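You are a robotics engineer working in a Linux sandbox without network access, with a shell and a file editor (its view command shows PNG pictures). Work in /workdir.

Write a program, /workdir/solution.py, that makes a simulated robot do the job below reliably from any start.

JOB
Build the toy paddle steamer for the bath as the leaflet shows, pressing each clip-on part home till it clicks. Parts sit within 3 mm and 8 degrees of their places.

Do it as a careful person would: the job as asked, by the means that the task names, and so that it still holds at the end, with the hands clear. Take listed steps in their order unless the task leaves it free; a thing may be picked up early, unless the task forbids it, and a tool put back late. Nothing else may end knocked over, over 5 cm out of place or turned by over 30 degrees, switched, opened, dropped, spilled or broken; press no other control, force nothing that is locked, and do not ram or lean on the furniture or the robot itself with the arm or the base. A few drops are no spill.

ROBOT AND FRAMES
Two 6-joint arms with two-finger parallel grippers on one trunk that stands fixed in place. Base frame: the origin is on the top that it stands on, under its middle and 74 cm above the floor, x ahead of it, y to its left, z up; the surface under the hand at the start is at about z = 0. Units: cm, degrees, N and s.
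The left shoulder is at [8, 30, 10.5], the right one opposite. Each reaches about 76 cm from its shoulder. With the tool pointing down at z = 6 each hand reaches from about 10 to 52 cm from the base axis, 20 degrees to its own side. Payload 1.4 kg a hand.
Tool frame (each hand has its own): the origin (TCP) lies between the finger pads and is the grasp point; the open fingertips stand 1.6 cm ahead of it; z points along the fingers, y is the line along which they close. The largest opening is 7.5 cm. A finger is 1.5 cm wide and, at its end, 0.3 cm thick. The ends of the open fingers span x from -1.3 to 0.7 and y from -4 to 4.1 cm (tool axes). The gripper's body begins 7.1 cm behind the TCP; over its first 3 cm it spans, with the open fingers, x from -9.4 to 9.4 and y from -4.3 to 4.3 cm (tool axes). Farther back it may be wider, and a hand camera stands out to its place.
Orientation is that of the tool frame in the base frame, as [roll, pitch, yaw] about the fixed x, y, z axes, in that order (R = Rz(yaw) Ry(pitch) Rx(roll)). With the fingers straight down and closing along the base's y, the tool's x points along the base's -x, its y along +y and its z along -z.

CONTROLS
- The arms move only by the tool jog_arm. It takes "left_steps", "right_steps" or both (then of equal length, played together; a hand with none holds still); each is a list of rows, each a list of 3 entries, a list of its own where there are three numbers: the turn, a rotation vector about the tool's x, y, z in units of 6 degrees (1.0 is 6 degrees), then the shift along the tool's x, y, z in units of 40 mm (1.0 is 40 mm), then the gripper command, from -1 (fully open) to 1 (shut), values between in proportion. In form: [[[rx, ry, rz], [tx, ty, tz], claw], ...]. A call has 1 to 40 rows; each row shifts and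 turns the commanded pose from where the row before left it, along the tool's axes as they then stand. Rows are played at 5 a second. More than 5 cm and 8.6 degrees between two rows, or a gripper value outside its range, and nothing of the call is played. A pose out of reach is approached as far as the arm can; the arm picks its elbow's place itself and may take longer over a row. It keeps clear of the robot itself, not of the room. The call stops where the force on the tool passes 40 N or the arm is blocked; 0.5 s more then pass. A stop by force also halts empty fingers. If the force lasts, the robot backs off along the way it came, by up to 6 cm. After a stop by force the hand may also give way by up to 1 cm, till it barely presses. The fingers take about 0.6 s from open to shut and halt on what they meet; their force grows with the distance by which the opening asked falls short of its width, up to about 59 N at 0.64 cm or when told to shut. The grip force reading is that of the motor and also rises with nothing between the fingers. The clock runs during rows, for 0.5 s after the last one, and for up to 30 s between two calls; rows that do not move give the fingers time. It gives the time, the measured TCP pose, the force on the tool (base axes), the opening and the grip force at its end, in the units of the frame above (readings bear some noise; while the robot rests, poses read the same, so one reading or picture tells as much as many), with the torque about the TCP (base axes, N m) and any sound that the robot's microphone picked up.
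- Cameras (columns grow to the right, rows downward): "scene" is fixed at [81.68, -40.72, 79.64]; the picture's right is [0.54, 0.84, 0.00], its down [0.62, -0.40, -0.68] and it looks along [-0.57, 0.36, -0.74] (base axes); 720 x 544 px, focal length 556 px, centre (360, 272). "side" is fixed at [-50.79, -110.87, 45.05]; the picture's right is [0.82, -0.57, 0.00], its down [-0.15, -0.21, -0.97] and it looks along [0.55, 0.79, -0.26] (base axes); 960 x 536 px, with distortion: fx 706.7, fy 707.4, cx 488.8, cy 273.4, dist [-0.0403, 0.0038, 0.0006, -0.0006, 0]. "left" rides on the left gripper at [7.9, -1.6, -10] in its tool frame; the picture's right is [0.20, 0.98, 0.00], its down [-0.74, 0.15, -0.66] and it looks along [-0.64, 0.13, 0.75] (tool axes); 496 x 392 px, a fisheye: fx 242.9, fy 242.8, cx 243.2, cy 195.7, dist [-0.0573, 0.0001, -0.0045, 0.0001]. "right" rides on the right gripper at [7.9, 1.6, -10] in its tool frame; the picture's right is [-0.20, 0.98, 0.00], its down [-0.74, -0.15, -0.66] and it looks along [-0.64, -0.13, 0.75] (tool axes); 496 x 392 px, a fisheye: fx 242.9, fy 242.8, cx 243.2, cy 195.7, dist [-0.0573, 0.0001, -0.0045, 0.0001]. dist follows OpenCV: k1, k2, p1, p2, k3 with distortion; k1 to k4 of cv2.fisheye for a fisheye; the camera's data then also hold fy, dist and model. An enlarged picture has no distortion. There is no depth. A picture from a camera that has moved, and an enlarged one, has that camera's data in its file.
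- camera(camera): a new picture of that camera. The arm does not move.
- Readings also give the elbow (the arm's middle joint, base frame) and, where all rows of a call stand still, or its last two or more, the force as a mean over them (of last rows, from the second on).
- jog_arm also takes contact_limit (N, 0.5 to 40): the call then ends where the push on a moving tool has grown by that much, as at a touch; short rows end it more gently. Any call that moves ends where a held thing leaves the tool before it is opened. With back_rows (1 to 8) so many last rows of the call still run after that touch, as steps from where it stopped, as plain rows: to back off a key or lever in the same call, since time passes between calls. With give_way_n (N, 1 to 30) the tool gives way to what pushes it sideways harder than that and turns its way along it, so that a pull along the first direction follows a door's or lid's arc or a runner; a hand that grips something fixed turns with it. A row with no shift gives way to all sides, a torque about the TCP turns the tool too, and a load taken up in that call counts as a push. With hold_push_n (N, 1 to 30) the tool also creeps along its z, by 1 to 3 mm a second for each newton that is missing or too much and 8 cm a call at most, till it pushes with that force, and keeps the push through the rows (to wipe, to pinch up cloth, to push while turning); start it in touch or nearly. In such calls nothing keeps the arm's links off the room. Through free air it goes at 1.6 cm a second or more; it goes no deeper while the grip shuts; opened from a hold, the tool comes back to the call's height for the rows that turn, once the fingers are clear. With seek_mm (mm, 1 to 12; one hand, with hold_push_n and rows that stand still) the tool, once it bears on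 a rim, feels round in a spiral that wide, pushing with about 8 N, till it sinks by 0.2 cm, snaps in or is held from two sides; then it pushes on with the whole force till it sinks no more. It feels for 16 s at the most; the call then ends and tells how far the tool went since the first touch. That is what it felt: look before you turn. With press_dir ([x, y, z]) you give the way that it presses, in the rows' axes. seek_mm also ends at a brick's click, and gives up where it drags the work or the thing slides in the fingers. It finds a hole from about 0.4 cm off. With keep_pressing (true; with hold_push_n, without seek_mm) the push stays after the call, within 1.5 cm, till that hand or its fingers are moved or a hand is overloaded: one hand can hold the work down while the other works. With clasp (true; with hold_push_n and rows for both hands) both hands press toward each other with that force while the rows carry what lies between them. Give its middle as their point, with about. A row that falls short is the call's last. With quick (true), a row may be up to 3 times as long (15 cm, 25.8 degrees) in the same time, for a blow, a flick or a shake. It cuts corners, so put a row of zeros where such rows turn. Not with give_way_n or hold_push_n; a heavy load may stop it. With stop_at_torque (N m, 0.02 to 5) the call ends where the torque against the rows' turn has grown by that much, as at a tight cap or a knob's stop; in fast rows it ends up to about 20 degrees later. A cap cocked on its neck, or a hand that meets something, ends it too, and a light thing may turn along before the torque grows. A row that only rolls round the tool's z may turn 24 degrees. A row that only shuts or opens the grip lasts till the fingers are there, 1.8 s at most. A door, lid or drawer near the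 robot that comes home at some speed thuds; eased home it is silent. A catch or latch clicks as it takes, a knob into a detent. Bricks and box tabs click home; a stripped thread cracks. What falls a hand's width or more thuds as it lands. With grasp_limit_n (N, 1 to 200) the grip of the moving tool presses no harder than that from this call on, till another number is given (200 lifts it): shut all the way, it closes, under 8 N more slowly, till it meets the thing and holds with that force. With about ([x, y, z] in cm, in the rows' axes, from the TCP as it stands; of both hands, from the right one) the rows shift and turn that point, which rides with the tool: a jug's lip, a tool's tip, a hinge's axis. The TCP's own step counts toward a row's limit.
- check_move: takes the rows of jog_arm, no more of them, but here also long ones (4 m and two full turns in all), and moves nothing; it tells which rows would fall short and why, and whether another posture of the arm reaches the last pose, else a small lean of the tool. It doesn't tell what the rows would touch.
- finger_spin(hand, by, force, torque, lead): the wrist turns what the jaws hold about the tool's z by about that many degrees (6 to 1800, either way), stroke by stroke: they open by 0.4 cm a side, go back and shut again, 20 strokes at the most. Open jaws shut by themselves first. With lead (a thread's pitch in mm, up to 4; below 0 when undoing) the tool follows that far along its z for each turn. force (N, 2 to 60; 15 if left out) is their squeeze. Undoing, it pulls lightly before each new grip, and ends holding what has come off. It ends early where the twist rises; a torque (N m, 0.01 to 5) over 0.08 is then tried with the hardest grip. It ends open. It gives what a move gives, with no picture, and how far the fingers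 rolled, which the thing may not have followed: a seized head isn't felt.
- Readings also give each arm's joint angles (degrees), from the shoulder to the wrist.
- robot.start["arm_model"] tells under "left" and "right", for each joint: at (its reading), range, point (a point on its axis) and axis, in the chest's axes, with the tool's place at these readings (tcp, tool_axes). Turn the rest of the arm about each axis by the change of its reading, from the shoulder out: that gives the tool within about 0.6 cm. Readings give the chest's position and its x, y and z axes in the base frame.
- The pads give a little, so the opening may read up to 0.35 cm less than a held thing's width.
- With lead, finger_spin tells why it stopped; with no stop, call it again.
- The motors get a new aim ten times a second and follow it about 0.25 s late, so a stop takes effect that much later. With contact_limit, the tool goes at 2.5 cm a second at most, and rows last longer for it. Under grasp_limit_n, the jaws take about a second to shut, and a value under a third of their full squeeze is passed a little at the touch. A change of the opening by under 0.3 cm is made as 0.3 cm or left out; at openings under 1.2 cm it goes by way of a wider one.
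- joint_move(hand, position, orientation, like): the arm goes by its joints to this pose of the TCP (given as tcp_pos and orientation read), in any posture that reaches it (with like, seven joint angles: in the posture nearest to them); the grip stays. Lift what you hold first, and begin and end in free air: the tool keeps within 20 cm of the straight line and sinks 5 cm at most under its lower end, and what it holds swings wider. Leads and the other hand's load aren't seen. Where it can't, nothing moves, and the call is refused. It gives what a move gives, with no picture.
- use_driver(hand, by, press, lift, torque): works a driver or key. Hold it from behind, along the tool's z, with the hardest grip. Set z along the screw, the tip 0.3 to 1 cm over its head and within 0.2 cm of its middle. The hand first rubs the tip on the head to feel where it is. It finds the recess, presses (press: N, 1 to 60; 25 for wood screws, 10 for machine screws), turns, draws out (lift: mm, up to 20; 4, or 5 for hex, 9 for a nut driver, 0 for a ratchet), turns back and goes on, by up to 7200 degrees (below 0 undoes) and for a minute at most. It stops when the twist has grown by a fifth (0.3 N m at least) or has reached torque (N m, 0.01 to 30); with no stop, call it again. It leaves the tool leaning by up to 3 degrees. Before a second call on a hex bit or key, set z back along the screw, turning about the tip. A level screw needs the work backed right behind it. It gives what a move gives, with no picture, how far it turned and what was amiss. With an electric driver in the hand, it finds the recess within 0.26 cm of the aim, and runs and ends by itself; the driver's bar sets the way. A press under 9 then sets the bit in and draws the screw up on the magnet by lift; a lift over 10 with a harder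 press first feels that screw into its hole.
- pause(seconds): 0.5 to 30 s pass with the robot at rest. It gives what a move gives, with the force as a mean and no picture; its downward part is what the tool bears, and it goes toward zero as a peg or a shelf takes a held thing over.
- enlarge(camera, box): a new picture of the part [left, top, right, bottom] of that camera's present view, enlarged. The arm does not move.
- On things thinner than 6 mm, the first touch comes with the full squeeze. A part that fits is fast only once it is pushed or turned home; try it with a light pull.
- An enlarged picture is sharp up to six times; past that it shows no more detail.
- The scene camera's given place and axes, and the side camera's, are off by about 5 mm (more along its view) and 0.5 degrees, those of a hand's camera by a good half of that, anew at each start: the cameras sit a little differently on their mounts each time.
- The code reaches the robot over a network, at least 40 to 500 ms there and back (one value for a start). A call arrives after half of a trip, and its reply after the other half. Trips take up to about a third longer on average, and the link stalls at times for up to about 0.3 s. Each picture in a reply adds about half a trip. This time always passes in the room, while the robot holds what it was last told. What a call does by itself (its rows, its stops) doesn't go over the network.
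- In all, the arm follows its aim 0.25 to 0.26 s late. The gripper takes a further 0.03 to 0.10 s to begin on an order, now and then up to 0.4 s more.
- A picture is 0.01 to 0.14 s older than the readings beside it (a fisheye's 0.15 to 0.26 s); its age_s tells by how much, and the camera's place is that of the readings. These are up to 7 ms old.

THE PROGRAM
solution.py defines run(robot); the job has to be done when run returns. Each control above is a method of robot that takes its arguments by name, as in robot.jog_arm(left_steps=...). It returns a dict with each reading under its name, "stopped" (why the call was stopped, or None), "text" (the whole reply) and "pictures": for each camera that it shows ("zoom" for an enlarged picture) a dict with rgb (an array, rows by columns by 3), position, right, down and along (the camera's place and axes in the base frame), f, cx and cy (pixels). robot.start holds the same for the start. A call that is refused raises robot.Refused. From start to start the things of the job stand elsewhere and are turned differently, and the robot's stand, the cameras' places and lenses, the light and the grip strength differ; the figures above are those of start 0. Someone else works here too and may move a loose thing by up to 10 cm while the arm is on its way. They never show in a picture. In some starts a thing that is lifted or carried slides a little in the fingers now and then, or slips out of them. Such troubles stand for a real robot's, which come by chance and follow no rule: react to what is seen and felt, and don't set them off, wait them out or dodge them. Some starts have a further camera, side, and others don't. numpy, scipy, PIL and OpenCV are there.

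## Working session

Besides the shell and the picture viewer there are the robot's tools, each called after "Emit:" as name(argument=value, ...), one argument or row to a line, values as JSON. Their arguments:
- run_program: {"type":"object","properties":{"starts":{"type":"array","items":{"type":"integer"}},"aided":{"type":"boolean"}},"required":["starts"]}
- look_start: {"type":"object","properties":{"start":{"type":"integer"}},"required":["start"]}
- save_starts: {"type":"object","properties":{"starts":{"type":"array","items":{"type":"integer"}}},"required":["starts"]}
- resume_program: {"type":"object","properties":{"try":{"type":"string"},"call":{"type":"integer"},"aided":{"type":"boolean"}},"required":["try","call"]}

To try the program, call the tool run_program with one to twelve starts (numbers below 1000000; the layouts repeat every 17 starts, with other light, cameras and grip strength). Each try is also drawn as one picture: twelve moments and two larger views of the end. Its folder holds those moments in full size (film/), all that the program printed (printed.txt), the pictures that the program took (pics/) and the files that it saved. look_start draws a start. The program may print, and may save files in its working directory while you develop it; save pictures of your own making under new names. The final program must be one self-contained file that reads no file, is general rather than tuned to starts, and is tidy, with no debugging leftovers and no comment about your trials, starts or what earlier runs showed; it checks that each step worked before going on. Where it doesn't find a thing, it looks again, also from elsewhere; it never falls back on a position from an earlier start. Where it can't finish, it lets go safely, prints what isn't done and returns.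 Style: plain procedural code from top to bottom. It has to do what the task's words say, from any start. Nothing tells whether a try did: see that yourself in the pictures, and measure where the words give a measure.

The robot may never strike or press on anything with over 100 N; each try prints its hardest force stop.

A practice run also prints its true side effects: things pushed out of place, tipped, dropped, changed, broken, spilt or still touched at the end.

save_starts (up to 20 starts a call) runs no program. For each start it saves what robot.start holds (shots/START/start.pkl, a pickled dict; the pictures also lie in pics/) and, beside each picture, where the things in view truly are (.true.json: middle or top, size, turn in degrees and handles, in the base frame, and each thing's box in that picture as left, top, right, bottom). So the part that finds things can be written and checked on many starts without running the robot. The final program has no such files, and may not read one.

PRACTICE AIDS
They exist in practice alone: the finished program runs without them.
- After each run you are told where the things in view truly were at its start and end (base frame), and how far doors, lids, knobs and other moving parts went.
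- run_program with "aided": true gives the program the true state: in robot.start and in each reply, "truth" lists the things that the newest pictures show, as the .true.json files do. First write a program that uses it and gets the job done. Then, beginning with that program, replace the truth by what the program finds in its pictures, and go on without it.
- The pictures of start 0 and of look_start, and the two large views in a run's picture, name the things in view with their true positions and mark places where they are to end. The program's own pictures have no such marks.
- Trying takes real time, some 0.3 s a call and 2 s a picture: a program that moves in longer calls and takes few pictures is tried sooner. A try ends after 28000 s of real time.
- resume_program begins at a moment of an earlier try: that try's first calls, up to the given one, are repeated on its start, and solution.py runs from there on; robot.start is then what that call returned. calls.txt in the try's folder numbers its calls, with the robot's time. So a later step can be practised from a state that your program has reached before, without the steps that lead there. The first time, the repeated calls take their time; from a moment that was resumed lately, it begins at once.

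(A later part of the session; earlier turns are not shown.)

```bash
cd /workdir; cat p/65_hold.py p/45_room.py
```

```text
# ---------------------------------------------------------------- taking a part and setting it down

# The joints' stiffness in N cm for each radian, and turns that take up the play of those that a descent leaves alone.
STIFFNESS = np.array([28000, 28000, 25000, 930, 930, 930])
PLAY = np.array([0.7, 0, 0, 0, -1.3, 1.3])


def come_down(arm, goal, opening=None):
    """Brings the tool down onto a pose with the play of each joint taken up the same way every time.

    Tells whether it got there; it then also knows better how far the joints lag behind their command.
    """
    q = posture(arm, goal)
    high = raised(arm, q, RUN_UP)
    if leeway(arm, q) < -1.5 or not (close_by(tool(arm), goal, 2.5, 12) or travel(arm["world"], arm, high)):
        return False
    way = np.array([high + PLAY, high + PLAY, high, *np.linspace(high, q, 5)[1:]]) + arm["lag"]
    if not jog(arm, way, opening, cm=1.5, degrees=4):
        return False
    if arm["force"][2] < 5 or not arm["lag"].any():
        arm["lag"] += np.clip(arm["aim"] - arm["q"] - arm["lag"], -3, 3) * (0.6 if arm["lag"].any() else 1)
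    return True


def hover(world, arm, goal, least, opening=None):
    """Takes the hand over a pose, this high or till it is well clear of everything. Tells whether it got there."""
    extra = np.arange(0, 5, 0.5)
    q = np.array([raised(arm, posture(arm, goal), least + height) for height in extra])
    gaps = clearance_at(arm, room(world, arm["held"]), q, arm["gap"] if opening is None else opening)
    best, arm["lag"] = q[np.argmax(np.minimum(gaps, 1.2) - 0.12 * extra)], np.zeros(6)
    note("   hover", extra[np.argmax(np.minimum(gaps, 1.2) - 0.12 * extra)], gaps)  #DEV
    make_way(world, arm)
    return travel(world, arm, raised(arm, best, RUN_UP), opening) and come_down(arm, tool(arm, best))


def bear(arm, goal, point=None, push=None, cm=0.3):
    """Commands the tool to a pose nearby, and beyond it so far that it pushes on a point with this force.

    Tells whether it got there. If the pose is too far off, the tool lets up instead.
    """
    q = posture(arm, goal)
    if leeway(arm, q) < -1.5 or not close_by(tool(arm), goal, 2.5, 12):
        note("BEAR REFUSED", leeway(arm, q), difference(tool(arm), goal, np.zeros(3)))  #DEV
        jog(arm, [arm["q"] + arm["lag"]], cm=cm, rest=0)
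        return False
    give = 0 if push is None else np.degrees(jacobian(arm, point, q).T @ push / STIFFNESS)
    return jog(arm, [q + arm["lag"] + give], cm=cm, degrees=5 * cm, rest=0)


def feel_down(arm, goal, lowest, step=0.3):
    """Lowers the tool toward a pose, to this height above it at most. Tells whether it came to bear on something."""
    free, height = [min(arm["force"][2], 3), 1], tool(arm)[2, 3] - goal[2, 3]
    while height > lowest + 0.02:
        height = max(height - step, lowest)
        arrived = bear(arm, shift(0, 0, height) @ goal)
        off = tool(arm)[:3, 3] - goal[:3, 3]
        note("      down %.2f" % height, off, arm["force"])  #DEV
        if not arrived or arm["force"][2] > np.mean(free) + 3 or off[2] > height + 0.45:
            return True
        free.append(arm["force"][2])
    return False


def rise_by(arm, height):
    """Lifts the tool straight up."""
    steps = int(np.ceil(height / 1.5))
    return jog(arm, [raised(arm, arm["aim"], height * (k + 1) / steps) for k in range(steps)], cm=1.5, rest=0)


def clear_height(kind, T, hand):
    """How far the hand has to rise from its pose till the fingertips are above the part."""
    return np.clip(apply(T, SHAPES[kind]["V"])[:, 2].max() - apply(hand, HAND[:8, :3])[:, 2].min(), 0.6, 5) + 0.4


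def roomy(field, hand, width, least):
    """An opening with room round a part of this width: generous, unless the fingers would then touch something."""
    openings = np.minimum(width + np.linspace(2.2, least, 5), WIDEST)
    gaps = hand_clearance(field, np.array([hand] * 5), openings)
    return openings[np.argmax(np.minimum(gaps, 0.5) + 0.25 * (openings - width))]


def distrust(move):
    """Makes the grasps like this move's dearer."""
    part, G = move["part"], grasps(move["part"]["kind"])[0]
    like = np.exp(((G[:, :3, :3] * G[move["number"], :3, :3]).sum((1, 2)) - 3) / 0.1)
    part["failed"] = part["failed"] + np.outer([2 if arm is move["arm"] else 1 for arm in move["arms"]], like)


def reach_for(world, move):
    """Brings the open fingers round a part, guided by the camera. Gives the part's pose, or nothing if that fails."""
    part, arm, width = move["part"], move["arm"], move["width"]
    kind, planned, goal = part["kind"], part["T"], move["start"] @ move["grasp"]
    over = clear_height(kind, planned, goal)
    make_way(world, arm)
    if not allowed(arm, goal) or not hover(world, arm, goal, over + 1.5, min(width + 2.5, WIDEST)):
        return distrust(move)
    look_round(world, arm, middle_of(kind, planned), part)
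    field = room(world, part)
    for k in range(5):
        seen = look_at(world, arm, part, 0.3 if k else 0.8)
        if part["T"] is None or not alike(kind, part["T"], planned, 1.0, 10):
            return None
        goal = nearest_twin(kind, part["T"], move["start"]) @ move["grasp"]
        opening = roomy(field, goal, width, ROOM_TO_TAKE)
        gap = hand_clearance(field, goal[None], np.array([opening]))[0]
        above = tool(arm, raised(arm, posture(arm, goal), over))
        off = norm(difference(tool(arm), above, np.zeros(3))[3:5])
        note("   off", difference(tool(arm), above, np.zeros(3))[3:], "gap %.2f" % gap, "spare %.1f" % (opening - width), seen)  #DEV
        if k and off < 0.1 + 0.08 * (opening - width) + 0.15 * max(k - 2, 0) and gap > -0.2:
            break
        if k == 4 or gap < -0.2 or leeway(arm, posture(arm, goal)) < -0.5 or not come_down(arm, above, opening):
            return distrust(move)
    if over > 1.2:
        heights = np.linspace(over, 0.8, 4)[1:]
        jog(arm, [raised(arm, posture(arm, goal), height) + arm["lag"] for height in heights], cm=0.6, rest=0)
    if feel_down(arm, goal, 0, 0.45) and tool(arm)[2, 3] > goal[2, 3] + 0.55:
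        note("BLOCKED on the way down")  #DEV
        rise_by(arm, over + 1)
        look_at(world, arm, part, 0.8)
        return distrust(move)
    if tool(arm)[2, 3] > goal[2, 3] + 0.1 and arm["force"][2] < 4:
        bear(arm, shift(0, 0, goal[2, 3] - tool(arm)[2, 3]) @ goal)
    note("at grasp", difference(tool(arm), goal, np.zeros(3))[3:], arm["force"])  #DEV
    return goal @ inv(move["grasp"])


def take(world, move):
    """Picks a part up as planned. Tells whether it is in the hand; if not, its pose is renewed or forgotten."""
    part, arm, width, bite = move["part"], move["arm"], move["width"], move["grasp"]
    T = reach_for(world, move)
    if T is None:
        return False
    grip = inv(tool(arm)) @ T
    jog(arm, [], width - 0.25, rest=2)
    jog(arm, [], 0, rest=2)
    note("closed", "gap %.2f width %.2f" % (arm["gap"], width), arm["reply"][arm["hand"] + "_gripper_force"], arm["force"])  #DEV
    point, line = apply(grip, bite[:3, 3]), grip[:3, :3] @ bite[:3, 1]
    grip = nudge(grip, np.r_[rotvec(turn_between(line, [0, np.sign(line[1]), 0])), 0, -point[1], 0], point)
    part.update(T=None, grip=grip, taken=middle_of(part["kind"], grip), width=width)
    part["bite"] = bite  #DEV
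    arm.update(held=part, move=move)
    if abs(arm["gap"] - width) < 0.5:
        rise_by(arm, 2.5)
        if still_held(world, arm):
            note("grip off plan", np.degrees(difference(part["grip"], inv(bite), SHAPES[part["kind"]]["middle"])[:3]), difference(part["grip"], inv(bite), SHAPES[part["kind"]]["middle"])[3:])  #DEV
            return True
    else:
        let_go(world, arm)
        look_at(world, arm, part, 0.8)
    distrust(move)
    return False


def dropped(arm):
    """Tells whether the fingers have closed on nothing; the part that they held is then forgotten."""
    part = arm["held"]
    if part and arm["gap"] < 0.4 * part["width"] - 0.05:
        note("DROPPED", part["kind"])  #DEV
        arm["held"] = None
        lose(part, tool(arm) @ part.pop("grip"))
    return arm["held"] is None


def still_held(world, arm):
    """Tells whether the part is in the hand, and renews its pose there."""
    if arm["held"] and look_in_hand(world, arm):
        arm["held"]["width"] = min(arm["held"]["width"], arm["gap"] + 0.35)
    return not dropped(arm)


def let_go(world, arm):
    """Opens the fingers and lifts them off the part."""
    part, field = arm["held"], room(world)
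    part["T"], arm["held"] = tool(arm) @ part.pop("grip"), None
    jog(arm, [], roomy(field, tool(arm), max(part["width"], arm["gap"]), ROOM_TO_LEAVE), rest=3)
    rise_by(arm, clear_height(part["kind"], part["T"], tool(arm)) + 0.8)


def holding(arm, end, height=0):
    """The tool's pose at which the held part is this high above the pose end."""
    return shift(0, 0, height) @ end @ inv(arm["held"]["grip"])


def held_off(arm, end):
    """The turn and the shift by which the held part lies off the pose end."""
    return difference(tool(arm) @ arm["held"]["grip"], end, np.zeros(3))


def suited(world, move, end):
    """The twin of the pose end that suits the grip as it really is, and whether the hand has room there."""
    arm, step, kind = move["arm"], move["step"], move["part"]["kind"]
    ends = end @ twins(kind)
    if kind in ROUND or kind == "shaft":
        spins = [pose(rot(np.radians(a) * np.eye(3)[1 if kind == "shaft" else 2])) for a in range(-14, 15, 2)]
        ends = (ends[:, None] @ np.array(spins)).reshape(-1, 4, 4)
    tools, field = ends @ inv(arm["held"]["grip"]), room(world)
    turn = np.sqrt(np.maximum(3 - (tools[:, :3, :3] * (end @ move["grasp"])[:3, :3]).sum((1, 2)), 0))
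    gap = np.minimum(hand_clearance(field, tools, np.full(len(ends), move["width"] + ROOM_TO_LEAVE)), 0.3)
    above = shift(0, 0, step["entry"] + HOVER if step else 1) @ tools
    free = np.minimum(leeway(arm, posture(arm, tools)), leeway(arm, posture(arm, above)))
    k = np.argmin(turn - 3 * gap - 0.15 * np.minimum(free, 3) + 9 * ((gap < -0.15) | (free < -0.5)))
    note("   suited turn %.2f gap %.2f free %.1f" % (turn[k], gap[k], free[k]))  #DEV
    return ends[k], gap[k] > -0.15 and free[k] > -0.5


def set_down(world, move, end, anyhow=False):
    """Sets the held part down on the table or board, at the pose end. Tells whether the hand is empty."""
    arm, part = move["arm"], move["part"]
    if not hover(world, arm, holding(arm, end), 2.2):
        return dropped(arm)
    look_round(world, arm, end[:3, 3], part)
    if not still_held(world, arm):
        return True
    end, fits = suited(world, dict(move, step=None), end)
    if anyhow and not fits:
        end = move["start"] @ move["grasp"] @ part["grip"]
    elif not fits:
        return False
    if not come_down(arm, holding(arm, end, 1.0)):
        return dropped(arm)
    if feel_down(arm, holding(arm, end), -1.2, 0.25):
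        bear(arm, shift(0, 0, -0.1) @ tool(arm))
    if not dropped(arm):
        let_go(world, arm)
        if look_at(world, arm, part, 0.5) and alike(part["kind"], part["T"], end, 0.4, 6):
            part["T"] = end
    return True


def put_back(world, move):
    """Sets the held part down on a free spot in a pose that the hand can give it, or else where it was taken."""
    arm, part, field = move["arm"], move["part"], room(world)
    kind = part["kind"]
    distrust(move)
    if dropped(arm):
        return
    ends = np.array([move["start"]] + [pose(rz(a), spot) @ rest @ twin for spot in free_spots(world, field, kind, None)
                                       for rest in rests(kind) for a in range(0, 360, 30) for twin in twins(kind)])
    prices = hand_prices(arm, field, ends @ inv(part["grip"]), np.full(len(ends), move["width"] + ROOM_TO_LEAVE), 2)
    note("PUT BACK", kind, prices.min())  #DEV
    prices[0] += 9
    for k in np.argsort(prices)[:3]:
        if prices[k] < np.inf and set_down(world, dict(move, grasp=inv(part["grip"])), ends[k]):
            return
    if not set_down(world, move, move["start"] @ move["grasp"] @ part["grip"], True):
        let_go(world, arm)


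# ---------------------------------------------------------------- keeping clear of things

CELL = 0.2
RINGS = np.array([0, 1, 2, 3, 5, 7, 9, 11, 14, 17, 20, 25, 32])
CORNER, CELLS = np.array([-30.0, -85.0]), (525, 850)


@cache
def skin(kind):
    """Points close together all over a shape, but for the board's great flat faces."""
    shape, chance = SHAPES[kind], np.random.default_rng(0)
    faces = np.repeat(shape["F"], np.ceil(shape["area"] * (shape["area"] < 300) / 0.007).astype(int), 0)
    points = (shape["V"][faces] * chance.dirichlet([1, 1, 1], len(faces))[:, :, None]).sum(1)
    return chance.permutation(np.vstack([points, shape["V"]]))


def cells(corner, shape, points):
    ij = np.clip(((points[..., :2] - corner) / CELL).astype(int), 0, np.array(shape[:2]) - 1)
    return ij[..., 0], ij[..., 1]


def pile(corner, heights, points):
    np.maximum.at(heights, cells(corner, heights.shape, points), points[:, 2].astype(np.float32))


def make_field(corner, heights):
    """For each cell of a height map, the greatest heights within rings of growing size."""
    layers = [heights]
    for k in range(1, RINGS[-1] + 1):
        heights = cv2.dilate(heights, cv2.getStructuringElement(cv2.MORPH_CROSS if k % 2 else cv2.MORPH_RECT, (3, 3)))
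        if k in RINGS:
            layers.append(heights)
    return dict(corner=corner, layers=np.stack(layers, -1))


def clearance(field, centres, radii):
    """The least gap between each set of balls and the things of the field."""
    layers = field["layers"]
    above = centres[..., 2:].astype(np.float32) - layers[cells(field["corner"], layers.shape, centres)]
    across = (np.r_[0, RINGS[:-1] + 0.5] * CELL).astype(np.float32)
    distance = np.sqrt((np.maximum(above, 0) ** 2 + across ** 2).min(-1)) + np.minimum(above[..., 0], 0)
    return (np.minimum(distance, RINGS[-1] * CELL) - radii).min(-1)


def fixed_heights(world):
    """The height map of the table with the board, the leaflet's stand and the robot's own feet."""
    boat, xy = world["boat"], CORNER + CELL * (np.moveaxis(np.indices(CELLS), 0, -1) + 0.5)
    x, y = np.moveaxis((xy - boat[:2, 3]) @ boat[:2, :2], -1, 0)
    low, high = SHAPES["board"]["V"].min(0), SHAPES["board"]["V"].max(0)
    heights = np.where((x > low[0]) & (x < high[0]) & (y > low[1]) & (y < high[1]), BOARD_TOP, 0).astype(np.float32)
    pile(CORNER, heights, apply(boat, skin("board")))
    leaflet = (np.abs(x + 0.5) < 22) & (y > 11.1)
    heights[leaflet] = np.minimum(1.75 * (y[leaflet] - 11), 28)
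    left, right = (frames_of(arm)[0, :2, 3] for arm in world["arms"].values())
    across = unit(left - right)
    xy = (xy - (left + right) / 2) @ np.array([(across[1], -across[0]), across]).T + (6, 0)
    for side in SIDE.values():
        heights[(np.abs(xy - (6, 30 * side)) < (4.2, 10.2)).all(-1)] = 2
        heights[norm(xy - (6, 30 * side)) < 6.5] = 14
    heights[norm(xy) < 6.5] = 5
    heights[(np.abs(xy + (10, 0)) < (13.5, 3.5)).all(-1)] = 99
    return heights


def room(world, without=None, step=None):
    """The field of all that stands on the table, but for one part; with a step, as it will be when that is due."""
    heights = world["ground"].copy()
    earlier = LEAFLET[:LEAFLET.index(step)] if step else []
    for kind, T in ([(s["kind"], seat_of(world, s)) for s in earlier]
                    + [(part["kind"], part["T"]) for part in world["parts"] if part is not without]):
        if T is not None:
            pile(CORNER, heights, apply(T, skin(kind)))
    return make_field(CORNER, heights)


def own_field(kind, T, floor):
    """The field of one part alone, on a floor of this height."""
    reach = SHAPES[kind]["radius"] + 7
    corner = apply(T, SHAPES[kind]["middle"])[:2] - reach
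    heights = np.full((int(2 * reach / CELL),) * 2, floor, np.float32)
    pile(corner, heights, apply(T, skin(kind)))
    return make_field(corner, heights)


def hand_balls():
    """Balls that fill the hand, fingertips first: x, y, z, radius and the share of the opening that they move by."""
    balls = []
    for below in (0.12, 0.45, 0.85, 1.35, 2.0, 2.8, 3.7, 4.8, 6.0, 7.2):
        z = FINGER[0, 0] - below
        back, front, inner, outer = (np.interp(-z, -FINGER[:, 0], column) for column in FINGER[:, 1:].T)
        r = (outer - inner) / 2
        for x in np.linspace(back + r, front - r, int(np.clip((front - back) / (4 * r) + 1.5, 4, 5))):
            balls += [(x, side * (inner + r), z, r, side / 2) for side in (1, -1)]
    balls += [(-8.9, side * 1.3, -6.6, 1.2, side / 2) for side in (1, -1)]
    balls += [(x, y, -7.7, 1.8, 0) for x in (-8.3, -5.5, -2.7, 0.1) for y in (-3, -1, 1, 3)]
    balls += [(-4.4, 0, z, 3.6, 0) for z in (-11, -14.5)]
    balls += [(x, y, z, r, 0) for x, z, r in ((8.8, -11.2, 2.1), (5.5, -12.5, 1.2), (2, -12.5, 1.2))
              for y in (-1.5, 1.5)]
    return np.array(balls)


HAND = hand_balls()


def hand_clearance(field, T, opening, balls=HAND):
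    """The clearance of the hand at each of the poses T."""
    if len(T) > 1000:
        halves = zip(np.array_split(T, 2), np.array_split(np.broadcast_to(opening, len(T)), 2))
        return np.concatenate([hand_clearance(field, *half, balls) for half in halves])
    local = balls[:, :3] + np.multiply.outer(np.multiply.outer(opening, balls[:, 4]), [0, 1, 0])
    return clearance(field, local @ np.swapaxes(T[:, :3, :3], 1, 2) + T[:, None, :3, 3], balls[:, 3])


def arm_clearance(field, frames):
    """The clearance of the forearm and wrist from the field, and of the hand from its own upper arm."""
    shoulder, elbow, wrist, hand = (frames[:, j, None, :3, 3] for j in (1, 2, 3, 4))
    balls = np.concatenate([elbow + np.linspace(0, 1, 5)[:, None] * (wrist - elbow), hand], 1)
    T = frames[:, 6]
    ends = np.array([(9, 0, -11), (0, 0, 0), (-8, 0, -7)]) @ np.swapaxes(T[:, :3, :3], 1, 2) + T[:, None, :3, 3]
    share = np.clip(((ends - shoulder) * (elbow - shoulder)).sum(-1, keepdims=True) / norm(LINKS[2]) ** 2, 0, 1)
    return np.minimum(clearance(field, balls, 4.8), norm(ends - shoulder - share * (elbow - shoulder)).min(1) - 7)


def clearance_at(arm, field, q, opening):
    """The clearance of the arm and of what it holds, at each of the postures q."""
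    frames = frames_of(arm, q)
    T = frames[:, 6]
    gap = np.minimum(hand_clearance(field, T, opening), arm_clearance(field, frames))
    if arm["held"]:
        kind = arm["held"]["kind"]
        points = apply(arm["held"]["grip"], skin(kind)[:int(80 * SHAPES[kind]["radius"])])
        gap = np.minimum(gap, clearance(field, points @ np.swapaxes(T[:, :3, :3], 1, 2) + T[:, None, :3, 3], 0.1))
    return gap


def raised(arm, q, height):
    """A posture near q with the tool higher by about this much; the tool leans outward where it has to."""
    for lean in (0, 1, 2, 3):
        T = shift(0, 0, height) @ tool(arm, q)
        T[:3, :3] = rot(-np.radians(lean * height) * frames_of(arm, q)[1, :3, 1]) @ T[:3, :3]
        if leeway(arm, posture(arm, T)) > 0:
            return posture(arm, T)
    return q - [0, 1.3 * height, 0, 0, 0, 0]


def exits(arm, q):
    """Ways from a posture into the open: upward, or back along the fingers first."""
    back = posture(arm, tool(arm, q) @ shift(0, 0, -5))
    return ([[raised(arm, q, h) for h in heights] for heights in ((2,), (5,), (3, 10), (5, 16))]
            + [[back, raised(arm, back, h)] for h in (3, 10) if leeway(arm, back) > 0])


def clear_way(field, arm, goal, high):
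    """The shortest of some ways to a posture that keeps well clear of everything, else the roomiest.

    There is none if the hand would meet something toward the way's end.
    """
    start, tried = arm["aim"], []
    ends = chain(np.array([start, goal]))[:, 6, :3, 3]
    room_at_ends = clearance_at(arm, field, np.array([start, goal]), arm["gap"])
    ways = [] if high else [[goal]] + [out + back[::-1] + [goal] for out in exits(arm, start)
                                       for back in exits(arm, goal)]
    ways.sort(key=lambda way: norm(np.diff([start] + way, axis=0)).sum())
    ways += [[raised(arm, start, h), np.r_[start[0], bent, 0, start[5]], np.r_[goal[0], bent, 0, goal[5]],
              raised(arm, goal, h), goal] for bent in ((-15, 15, 45), (0, -10, 45)) for h in (5, 12)]
    for way in ways:
        q = np.vstack([between(a, b, 0.6, 2) for a, b in zip([start] + way, way)])
        away, gaps = norm(chain(q)[:, 6, None, :3, 3] - ends), clearance_at(arm, field, q, arm["gap"])
        needed = np.minimum(1.2 if arm["located"] else 1.5, (room_at_ends - 0.3 + 0.25 * away).min(1))
        tried.append(((gaps - needed).min(), (gaps[away[:, 1] < away[:, 0]] < -0.15).any(), way))
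        if tried[-1][0] >= -0.01:
            break
    _, barred, way = max(tried, key=lambda t: t[0])
    note("travel", arm["hand"], goal, len(tried), "short %.2f" % max(t[0] for t in tried), "BARRED" * int(barred))  #DEV
    return [] if barred else way


def travel(world, arm, goal, opening=None):
    """Takes the arm to a posture, if need be by a high way, and sets the fingers there. Tells whether it got there."""
    for high in (False, True) if leeway(arm, goal) > -1 else ():
        if arm["adrift"]:
            steady(arm)
        way = clear_way(room(world, arm["held"]), arm, goal, high)
        if not way:
            return False
        if jog(arm, np.repeat(way, 2, 0), rest=0):
            return opening is None or abs(min(opening, WIDEST) - arm["opening"]) < 0.1 or jog(arm, [], opening, rest=2)
        note("TRAVEL CUT SHORT", arm["q"], goal)  #DEV
        jog(arm, [raised(arm, arm["aim"], 3)], rest=2)
        if arm["held"] and dropped(arm):
            return False
    return False


def allowed(arm, goal):
    """Asks the robot whether the arm may come down to a pose of the tool without meeting the robot itself."""
    q = posture(arm, goal)
    path = [arm["aim"], *between(arm["aim"], raised(arm, q, 12), 10, 25), raised(arm, q, 6), raised(arm, q, 3), q]
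    try:
        text = arm["robot"].check_move(**{arm["hand"] + "_steps": rows_for(path, arm["opening"])})["text"]
    except arm["robot"].Refused:
        return True
    note("   allowed?", text)  #DEV
    return f" {len(path) - 1} (row" not in text
```

```bash
cd /workdir; cat p/30_fit.py p/35_search.py; grep -n "def ballast_shape" -A6 p/20_shapes.py; grep -n "def board_shape" -B3 -A16 p/20_shapes.py
```

```text
# ---------------------------------------------------------------- fitting shapes to pictures

OPPONENT = np.array([[0.577, 0.577, 0.577], [1.06, -1.06, 0], [0.61, 0.61, -1.22]], np.float32)


def make_view(picture, camera):
    """A pinhole picture, ready for fitting, with its camera's pose."""
    rgb = cv2.GaussianBlur(picture["rgb"].astype(np.float32), (0, 0), 0.7)
    return dict(T=camera, f=picture["f"], c=np.array([picture["cx"], picture["cy"]]) - 0.5, image=rgb @ OPPONENT.T,
                size=np.array(rgb.shape[1::-1]))


def given_camera(picture):
    u, _, vt = np.linalg.svd(np.array([picture["right"], picture["down"], picture["along"]]).T)
    return pose(u @ vt, picture["position"])


def pixels(view, X):
    """Where points in the camera's frame fall in the picture."""
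    return view["f"] * X[..., :2] / np.maximum(X[..., 2:], 0.3) + view["c"]


def project(view, points):
    return pixels(view, apply(inv(view["T"]), points))


def rays(view, uv):
    uv = np.asarray(uv, float)
    return np.concatenate([(uv - view["c"]) / view["f"], np.ones(uv.shape[:-1] + (1,))], -1)


def in_picture(view, uv, margin=2):
    return ((uv > margin) & (uv < view["size"] - 1 - margin)).all(-1)


def cast(view, bodies, uv):
    """The depth, colour and normal of what the bodies (mesh, pose) show at the pixels uv."""
    n = len(uv)
    depth, colour, normal = np.full(n, 1e3), np.full(n, -1), np.zeros((n, 3))
    to_camera, ray = inv(view["T"]), rays(view, uv)
    for shape, T in bodies if n else ():
        M = to_camera @ T
        centre = apply(M, shape["middle"])
        near = np.flatnonzero(norm(np.cross(unit(ray), centre)) < shape["radius"])
        if not len(near) or centre[2] < -shape["radius"]:
            continue
        X, N = apply(M, shape["V"]), shape["N"] @ M[:3, :3].T
        offset = (N * X[shape["F"][:, 0]]).sum(1)
        faces = np.flatnonzero((offset < 0) & (X[shape["F"], 2].max(1) > 0.3))
        corners = X[shape["F"][faces]]
        flat = pixels(view, corners)
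        cut = corners[:, :, 2].min(1, keepdims=True) < 0.3
        low = np.where(cut, -1e6, flat.min(1)).astype(np.float32)
        high = np.where(cut, 1e6, flat.max(1)).astype(np.float32)
        u, v = uv[near].astype(np.float32).T[:, :, None]
        i, j = np.nonzero((u >= low[:, 0]) & (u <= high[:, 0]) & (v >= low[:, 1]) & (v <= high[:, 1]))
        i = near[i]
        hit = (np.einsum("nkc,nc->nk", np.cross(corners, corners[:, [1, 2, 0]])[j], ray[i]) <= 0).all(1)
        i, j = i[hit], faces[j[hit]]
        z = offset[j] / np.minimum((N[j] * ray[i]).sum(1), -1e-12)
        np.minimum.at(depth, i, z)
        first = z <= depth[i]
        colour[i[first]], normal[i[first]] = shape["C"][j[first]], N[j[first]]
    return depth, colour, normal


def edge_points(view, bodies, others, count):
    """About count points on the visible edges of the bodies, which the others may hide."""
    to_camera, ends, names = inv(view["T"]), [], []
    for k, (shape, T) in enumerate(bodies):
        M = to_camera @ T
        facing = (shape["N"] * (shape["V"][shape["F"][:, 0]] - inv(M)[:3, 3])).sum(1) < 0
        a, b = facing[shape["EF"]].T
        chosen = np.flatnonzero((a != b) | (a & shape["sharp"]))
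        ends.append(apply(M, shape["V"][shape["E"][chosen]]))
        names.append(np.c_[np.full(len(chosen), k), chosen])
    ends, names = np.vstack(ends), np.vstack(names)
    length = norm(ends[:, 1] - ends[:, 0])
    step = view["f"] * length / np.maximum(ends[:, :, 2].mean(1), 5.0)
    total = np.r_[0, np.cumsum(step)]
    at = np.arange(1.0, total[-1], 2.0)
    e = np.searchsorted(total, at) - 1
    t = (at - total[e]) / step[e]
    X = ends[e, 0] + t[:, None] * (ends[e, 1] - ends[e, 0])
    seen = np.flatnonzero(in_picture(view, pixels(view, X)) & (X[:, 2] > 2))
    seen = seen[np.unique(np.linspace(0, len(seen) - 1, min(len(seen), int(1.5 * count))).astype(int))]
    e, t, X = e[seen], t[seen], X[seen]
    uv = pixels(view, X)
    along = pixels(view, X + 0.01 * unit(ends[e, 1] - ends[e, 0])) - uv
    across = unit(along)[:, ::-1] * [1, -1]
    sides = cast(view, list(bodies) + list(others), np.vstack([uv - 0.04 * across, uv + 0.04 * across]))
    depth, colour, normal = (s.reshape((2, len(uv)) + s.shape[1:]) for s in sides)
    outline = (np.abs(depth[0] - depth[1]) > 0.1) | (colour[0] != colour[1])
    keep = ((np.abs(depth.min(0) - X[:, 2]) < 0.04) & (outline | ((normal[0] * normal[1]).sum(1) < 0.94))
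            & (norm(along) * X[:, 2] > 0.002 * view["f"]))
    return dict(X=apply(view["T"], X[keep]), uv=uv[keep], across=across[keep], colour=colour.T[keep],
                behind=(depth > X[:, 2] + 0.1).T[keep], border=(colour[0] != colour[1])[keep], name=names[e[keep]],
                t=t[keep])


def sample(image, uv):
    uv = uv.astype(np.float32)
    return cv2.remap(image, uv[..., 0], uv[..., 1], cv2.INTER_LINEAR, borderMode=cv2.BORDER_REPLICATE)


def edge_peaks(view, points, reach):
    """The steps in colour on a line across each edge point: their offsets in pixels and their strengths, 0 to 1."""
    offsets = np.arange(-reach - 2, reach + 3)
    line = points["uv"][:, None] + offsets[:, None] * points["across"][:, None]
    along = 1.5 * points["across"][:, None, ::-1] * [1, -1]
    profile = sum(sample(view["image"], line + k * along) for k in (-1, 0, 1)) / 3
    slope = norm(profile[:, 2:] - profile[:, :-2]) / 2
    a, b, c = slope[:, :-2], slope[:, 1:-1], slope[:, 2:]
    contrast = b / (0.012 * profile[:, 2:-2, 0] + 1.5)
    strength = np.where((b > a) & (b >= c) & in_picture(view, line[:, 2:-2]), contrast ** 2 / (contrast ** 2 + 4), 0)
    strength *= 0.25 + 0.75 * b / (b.max(1, keepdims=True) + 1e-6)
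    where = offsets[2:-2] + 0.5 * (a - c) / np.minimum(a - 2 * b + c, -1e-6)
    best = np.argsort(-strength, 1)[:, :4]
    return np.take_along_axis(where, best, 1), np.take_along_axis(strength, best, 1)


def sensitivity(view, points, pivot):
    """How far each edge point moves across its edge, in pixels, for a turn about the pivot and a shift."""
    X, n = apply(inv(view["T"]), points["X"]), points["across"]
    g = (view["f"] / X[:, 2:] * np.c_[n, -(n * X[:, :2]).sum(1) / X[:, 2]]) @ view["T"][:3, :3].T
    return np.c_[np.cross(points["X"] - pivot, g), g]


def spread(turn, move):
    """The information matrix of a pose known to within these degrees and cm."""
    return np.diag(np.r_[np.radians(np.broadcast_to(turn, 3)), np.broadcast_to(move, 3)] ** -2.0)


def match(J, where, strength, d, sigma):
    """Soft pairing of model edges with steps in the picture: the weight and the aim of each edge point."""
    w = strength * np.exp(-0.5 * ((where - (J @ d)[:, None]) / sigma) ** 2)
    total = w.sum(1)
    return total / (total + 0.12), (w * where).sum(1) / (total + 1e-12)


def fit(view, pieces, T, prior, reach, others=(), pivot=None, mean=None, count=300, rounds=3):
    """Fits a body of pieces (mesh, pose in the body) to the view, from T on, searching reach cm round its edges.

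    The prior is the information matrix of the pose mean (else T), taken about the body's point pivot.
    """
    pivot = apply(pieces[0][1], pieces[0][0]["middle"]) if pivot is None else pivot
    mean = T if mean is None else mean
    result = dict(T=T, support=0.0, points=0, data=0 * prior)
    for k in range(rounds):
        centre, points = apply(T, pivot), edge_points(view, [(shape, T @ M) for shape, M in pieces], others, count)
        if len(points["uv"]) < 8:
            break
        scale = view["f"] / np.median(apply(inv(view["T"]), points["X"])[:, 2])
        px = int(np.clip(reach * scale / 2.5 ** k, 3, 40))
        J, (where, strength) = sensitivity(view, points, centre), edge_peaks(view, points, px)
        off, d = difference(T, mean, pivot), np.zeros(6)
        for share in (0.6, 0.45, 0.33, 0.25, 0.18, 0.13, 0.1):
            sigma = max(share * px, 0.8)
            w, aim = match(J, where, strength, d, sigma)
            JW = J.T * (w / sigma ** 2)
            d = np.linalg.solve(JW @ J + prior, JW @ aim - prior @ off)
        T = nudge(T, d, centre)
        w, worth = match(J, where, strength, d, 0.8)[0], np.where(points["border"], 1.0, 0.4)
        result = dict(T=T, support=w @ worth / worth.sum(), points=len(w), data=JW @ J)
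    return result


def slide(view, bodies, others, reach, count=150):
    """The shift across the line of sight, of reach cm at most, that lays the bodies' edges best on the picture's."""
    points = edge_points(view, bodies, others, count)
    if len(points["uv"]) < 8:
        return np.zeros(3)
    scale = view["f"] / np.median(apply(inv(view["T"]), points["X"])[:, 2])
    k = min(1.0, 12 / (reach * scale))
    gx, gy = edge_field(cv2.resize(view["image"], None, fx=k, fy=k, interpolation=cv2.INTER_AREA))
    grid = np.stack(np.meshgrid(*[np.arange(-12, 13) * reach * scale * k / 12] * 2), -1).reshape(-1, 2)
    uv = ((points["uv"] + 0.5) * k - 0.5)[:, None] + grid
    double = (points["across"] @ [1, 1j]) ** 2
    score = np.maximum(sample(gx, uv) * double.real[:, None] + sample(gy, uv) * double.imag[:, None], 0).mean(0)
    best = np.argmax(score * (1 - 0.15 * (norm(grid) / (reach * scale * k)) ** 2))
    return view["T"][:3, :2] @ grid[best] / (k * scale)


def edge_field(image):
    """The picture's edges as vectors at twice their normals' angle, up to 1 long."""
    dx, dy = cv2.Sobel(image, -1, 1, 0, scale=0.125), cv2.Sobel(image, -1, 0, 1, scale=0.125)
    xx, yy, xy = (dx * dx).sum(2), (dy * dy).sum(2), (dx * dy).sum(2)
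    scale = xx + yy + (0.025 * image[:, :, 0] + 2.5) ** 2
    return (xx - yy) / scale, 2 * xy / scale


# ---------------------------------------------------------------- finding parts in pictures

# The hue, its tolerance and the least saturation of each coloured material.
HUES = dict(blue=(218, 16, 0.35), green=(132, 24, 0.25), red=(359, 11, 0.4), tan=(39, 11, 0.27), cream=(50, 14, 0.22),
            brown=(20, 10, 0.33), yellow=(48, 9, 0.5), teal=(180, 17, 0.35), orange=(25, 9, 0.55),
            purple=(275, 24, 0.2), wood=(30, 10, 0.27))


def rise(x, middle, width):
    return 0.5 + 0.5 * np.tanh((x - middle) / width)


def likeness(image, colour):
    """How much each pixel looks like the material, 0 to 1."""
    rgb = np.clip(image @ np.linalg.inv(OPPONENT).T, 0, 255).reshape(-1, image.shape[-2], 3)
    hue, saturation, value = np.moveaxis(cv2.cvtColor(rgb, cv2.COLOR_RGB2HSV).reshape(image.shape), -1, 0)
    saturation = saturation * value / (value + 8)
    if colour in HUES:
        middle, width, least = HUES[colour]
        return rise(-np.abs((hue - middle + 180) % 360 - 180), -width, 0.4 * width) * rise(saturation, least, 0.07)
    if colour in ("black", "glass", "none", "hand"):
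        return rise(-value, -75, 25) * rise(-saturation * value, -30, 12)
    return rise(-saturation, -0.3, 0.07) * (rise(value, 110, 40) if colour == "white" else rise(value, 35, 15))


def looking(direction):
    """Camera axes with z along the direction."""
    return turn_between([0, 0, 1], unit(direction))


def aimed(view, point, scale, half):
    """The view turned toward a point, at scale pixels per cm there and half pixels to each side."""
    to = point - view["T"][:3, 3]
    T = pose(view["T"][:3, :3] @ looking(to @ view["T"][:3, :3]), view["T"][:3, 3])
    new = dict(T=T, f=scale * norm(to), c=np.array([half, half], float), size=np.array([2 * half + 1] * 2))
    over = int(np.clip(np.ceil(view["f"] / new["f"]), 1, 4))
    fine = (np.arange((2 * half + 1) * over) + 0.5) / over - 0.5
    uv = pixels(view, rays(new, np.stack(np.meshgrid(fine, fine), -1)) @ (view["T"][:3, :3].T @ T[:3, :3]).T)
    new["image"] = cv2.resize(sample(view["image"], uv), tuple(new["size"]), interpolation=cv2.INTER_AREA)
    return new


def body_points(view, bodies, others, count):
    """A grid of pixels on the bodies, with the colour that each should show."""
    corners = np.vstack([project(view, apply(T, shape["V"])) for shape, T in bodies])
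    low, high = np.maximum(corners.min(0), 0), np.minimum(corners.max(0), view["size"] - 1)
    if (high <= low).any():
        return np.zeros((0, 2)), np.zeros(0, int)
    step = np.sqrt(np.prod(high - low) / count)
    uv = np.stack(np.meshgrid(*[np.arange(a + 0.43 * step, b, step) for a, b in zip(low, high)]), -1).reshape(-1, 2)
    depth, colour, _ = cast(view, bodies, uv)
    keep = (colour >= 0) & (depth <= cast(view, others, uv)[0])
    return uv[keep], colour[keep]


def beyond(points, distance):
    """Pixels just outside the outline, with the colour just inside it."""
    outline = points["behind"].any(1) & points["border"]
    side = points["behind"][outline, 1].astype(int)
    uv = points["uv"][outline] + distance * (2 * side[:, None] - 1) * points["across"][outline]
    return uv, points["colour"][outline][np.arange(len(side)), 1 - side]


TEMPLATE_RADIUS = 18
TEMPLATES = {}


def templates(kind):
    """The part's edges and colours as seen from all round: (axes, pixels, edge angles, colours, weights) each."""
    if kind not in TEMPLATES:
        shape, TEMPLATES[kind] = SHAPES[kind], []
        k = np.arange(160) + 0.5
        z, a = 1 - k / 80, k * 2.39996
        directions = np.c_[np.sqrt(1 - z * z) * np.cos(a), np.sqrt(1 - z * z) * np.sin(a), z]
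        if kind in ROUND:
            directions = np.array([ry(a)[:, 2] for a in range(5, 180, 10)])
        elif kind == "shaft":
            directions = np.array([rx(a)[:, 2] for a in range(-85, 5, 10)])
        for direction in directions:
            axes, far = looking(direction), 40.0
            view = dict(T=pose(axes, shape["middle"] - far * direction), f=4 * TEMPLATE_RADIUS * far / shape["radius"],
                        c=np.array([200.0, 200.0]), size=np.array([401, 401]))
            edges = edge_points(view, [(shape, HERE)], (), 120)
            groups = [(edges["uv"], np.angle(edges["across"] @ [1, 1j]), np.where(edges["border"], 1, 0.4), 48, 0.6)]
            for (uv, colour), count, weight in ((body_points(view, [(shape, HERE)], (), 120), 24, 0.3),
                                                (beyond(edges, 10), 16, -0.15)):
                groups.append((uv, colour, np.ones(len(uv)), count, weight))
            chosen = []
            for uv, what, worth, count, weight in groups:
                pick = np.linspace(0, len(uv) - 1, count).astype(int)
                chosen.append(((uv[pick] - 200) / 4 @ [1, 1j], what[pick], weight * worth[pick] / worth[pick].sum()))
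            at, what, weight = zip(*chosen)
            TEMPLATES[kind].append((axes, np.concatenate(at), what[0], np.concatenate(what[1:]),
                                    np.concatenate(weight)))
    return TEMPLATES[kind]


def guesses(view, kind, point, radius, allowed, number):
    """The poses within radius of the point that match the picture best, coarsely."""
    shape = SHAPES[kind]
    scale = TEMPLATE_RADIUS / shape["radius"]
    reach = int(np.ceil(radius * scale / 2)) * 2
    half = reach + TEMPLATE_RADIUS + 6
    small = aimed(view, point, scale, half)
    gx, gy = edge_field(small["image"])
    maps = [cv2.GaussianBlur(cv2.dilate(np.maximum(gx * np.cos(a) + gy * np.sin(a), 0), np.ones((2, 2))), (0, 0), 0.8)
            for a in np.arange(12) * np.pi / 6]
    colours = np.unique(shape["C"])
    maps = np.array(maps + [likeness(small["image"], COLOURS[c]) for c in colours], np.float32)
    side = 2 * half + 1
    grid = np.stack(np.meshgrid(*[np.arange(-reach, reach + 1, 2)] * 2), -1).reshape(-1, 2)
    grid = grid[norm(grid) <= reach + 1]
    offsets, found = (grid[:, 1] + half) * side + grid[:, 0] + half, []
    spins = np.arange(0, 360, 12)
    turns = np.array([small["T"][:3, :3] @ rz(a) for a in spins])
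    for axes, at, angles, colour, weight in templates(kind):
        R = turns @ axes.T
        use = np.flatnonzero(allowed(R) & (R[:, 2, 2] > (0.3 if kind == "deck" else -1.1)))
        if len(use):
            a = np.radians(spins[use])[:, None]
            xy = at * np.exp(1j * a)
            channel = np.c_[np.round((angles + a) * 12 / np.pi).astype(int) % 12,
                            np.tile(12 + np.searchsorted(colours, colour), (len(use), 1))]
            index = (channel * side + np.round(xy.imag).astype(int)) * side + np.round(xy.real).astype(int)
            score = weight.astype(np.float32) @ maps.ravel()[index[:, :, None] + offsets]
            found += zip(score.max(1), R[use], grid[score.argmax(1)])
    chosen = []
    for score, R, uv in sorted(found, key=lambda f: -f[0])[:40 * number]:
        middle = apply(small["T"], rays(small, uv + half) * norm(point - small["T"][:3, 3]))
        T = pose(R, middle - R @ shape["middle"])
        if len(chosen) < number and not any(alike(kind, T, other, 0.3 * shape["radius"], 22) for other in chosen):
            chosen.append(T)
    return chosen


def symmetries(kind):
    """The turns about a part's middle that leave its look as it is; round parts may also spin freely."""
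    half_turns = [rz(0), rz(180)]
    if kind == "ballast":
        return [rz(a) @ rx(b) for a in range(0, 360, 90) for b in (0, 180)]
    if kind == "shaft":
        return [R @ ry(a) for R in half_turns for a in range(0, 360, 30)]
    if kind in ("ring", "barrel"):
        return [rx(0), rx(180)]
    return half_turns if kind in ("motor", "knob", "guard", "wheelhouse") else half_turns[:1]


SYMMETRIES = {kind: np.array(symmetries(kind), float) for kind in SHAPES}


def nearest_twin(kind, T, other):
    """Of the poses that look like T, the one that is turned most like the other."""
    options = T[:3, :3] @ SYMMETRIES[kind]
    if kind in ROUND:
        R = options[np.argmax(options[:, :, 2] @ other[:3, 2])]
        R = turn_between(other[:3, 2], R[:, 2]) @ other[:3, :3]
    else:
        R = options[np.argmax((options * other[:3, :3]).sum((1, 2)))]
    return pose(R, apply(T, SHAPES[kind]["middle"]) - R @ SHAPES[kind]["middle"])


def alike(kind, A, B, move, turn):
    middle = SHAPES[kind]["middle"]
    return (norm(apply(A, middle) - apply(B, middle)) < move
            and angle(nearest_twin(kind, A, B)[:3, :3] @ B[:3, :3].T) < turn)


def colour_match(view, shape, T, others):
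    """The share of the part's pixels that have its colour, less a little for that colour just outside it."""
    def share(uv, colour):
        inside = in_picture(view, uv, 0)
        if inside.sum() < 4:
            return 0.0
        seen, colour = sample(view["image"], uv[inside][None]), colour[inside]
        return sum(likeness(seen[:, colour == c], COLOURS[c]).sum() for c in np.unique(colour)) / len(colour)

    distance = 0.2 * view["f"] / norm(apply(T, shape["middle"]) - view["T"][:3, 3])
    outside = beyond(edge_points(view, [(shape, T)], others, 60), distance)
    return share(*body_points(view, [(shape, T)], others, 150)), share(*outside)


def search(view, kind, point, radius, allowed, others=(), depth=1.0, number=8):
    """The best fit of a part within radius of the point, whose distance from the camera is known to within depth."""
    shape, found = SHAPES[kind], []
    sight = looking(point - view["T"][:3, 3])
    prior = spread(25, 1)
    prior[3:, 3:] = sight @ np.diag(np.array([1.0, 1.0, depth]) ** -2.0) @ sight.T
    for T in guesses(view, kind, point, radius, allowed, number):
        result = fit(view, [(shape, HERE)], T, prior, 0.25 * shape["radius"], others, count=100, rounds=2)
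        found.append((result["support"], result["T"], T))
    best = []
    for _, T, mean in sorted(found, key=lambda f: -f[0])[:(number + 1) // 2]:
        result = fit(view, [(shape, HERE)], T, prior, 0.12 * shape["radius"], others, mean=mean, count=200)
        inside, outside = colour_match(view, shape, result["T"], others)
        plain = kind in ("ballast", "cabin", "mast")
        result["score"] = result["support"] * (0.4 + 0.6 * inside) * (1 if plain else 1 - 0.4 * outside)
        best.append(result)
    return max(best, key=lambda r: r["score"], default=dict(score=0.0, support=0.0, points=0, T=None))


44:def ballast_shape():
45-    return [box(-1.29, 1.29, -1.29, 1.29, 0, 2.385, "steel")]
46-
47-
48-def shaft_shape():
49-    """The paddle shaft lies along y, with its axis at z = 0."""
50-    r, half, axle, inside, outside = 0.85, 3.74, 0.3, 4.8, 6.19
135-MAST_PEG = (33, -10, 0)
136-
137-
138:def board_shape():
139-    """The board with its cradle, rails and pegs, in the boat's frame."""
140-    solids = [box(-39.44, 38.45, -20.97, 8.93, -0.9, 0, "wood"),
141-              put(oblong(76.42, 28.43, "mat"), shift(-0.5, -6.02, 0))]
142-    solids += mirrored(*[box(x - 0.78, x + 0.78, 4.39, 5.2, 0, 1.36, "wood") for x in (-8.0, 4.7)])
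143-    solids += [box(x - 0.4, x + 0.4, -1.19, 1.19, 0, 1.36, "wood") for x in (-13.28, 13.58)]
144-    solids += [box(x - 0.28, x + 0.28, -5.6, 7.55, 0, 0.38, "wood") for x in (-22.8, -19.2)]
145-    solids += [box(x - 0.4, x + 0.4, -16.35, -11.4, 0, 0.8, "wood") for x in (-8.3, 6.7)]
146-    pegs = ((-29, -17, 0.4, 0.48), (-35, -17, 0.4, 0.48), (-22, -16, 0.3, 0.48), (-27, -9.5, 0.3, 0.78),
147-            (-35, -9.5, 0.25, 0.78), (-35, -2, 0.2, 0.78), (25, -3, 0.5, 0.78), (19.5, -3, 0.5, 0.78),
148-            (*MAST_PEG[:2], 0.25, 0.78))
149-    return solids + [pin(x, y, r, 0, high, "wood") for x, y, r, high in pegs]
150-
151-
152-# A finger in the tool's frame, with its pad at y = 0: z, then its back and front in x and its inside and outside in y.
153-FINGER = np.array([(1.33, -0.7, 0.61, 0, 0.24), (-1.6, -3.03, 0.76, 0.05, 0.655), (-5.9, -6.9, 1.0, 0.32, 2.3),
154-                   (-6.6, -9.4, 1.0, 0.37, 2.3)])
```

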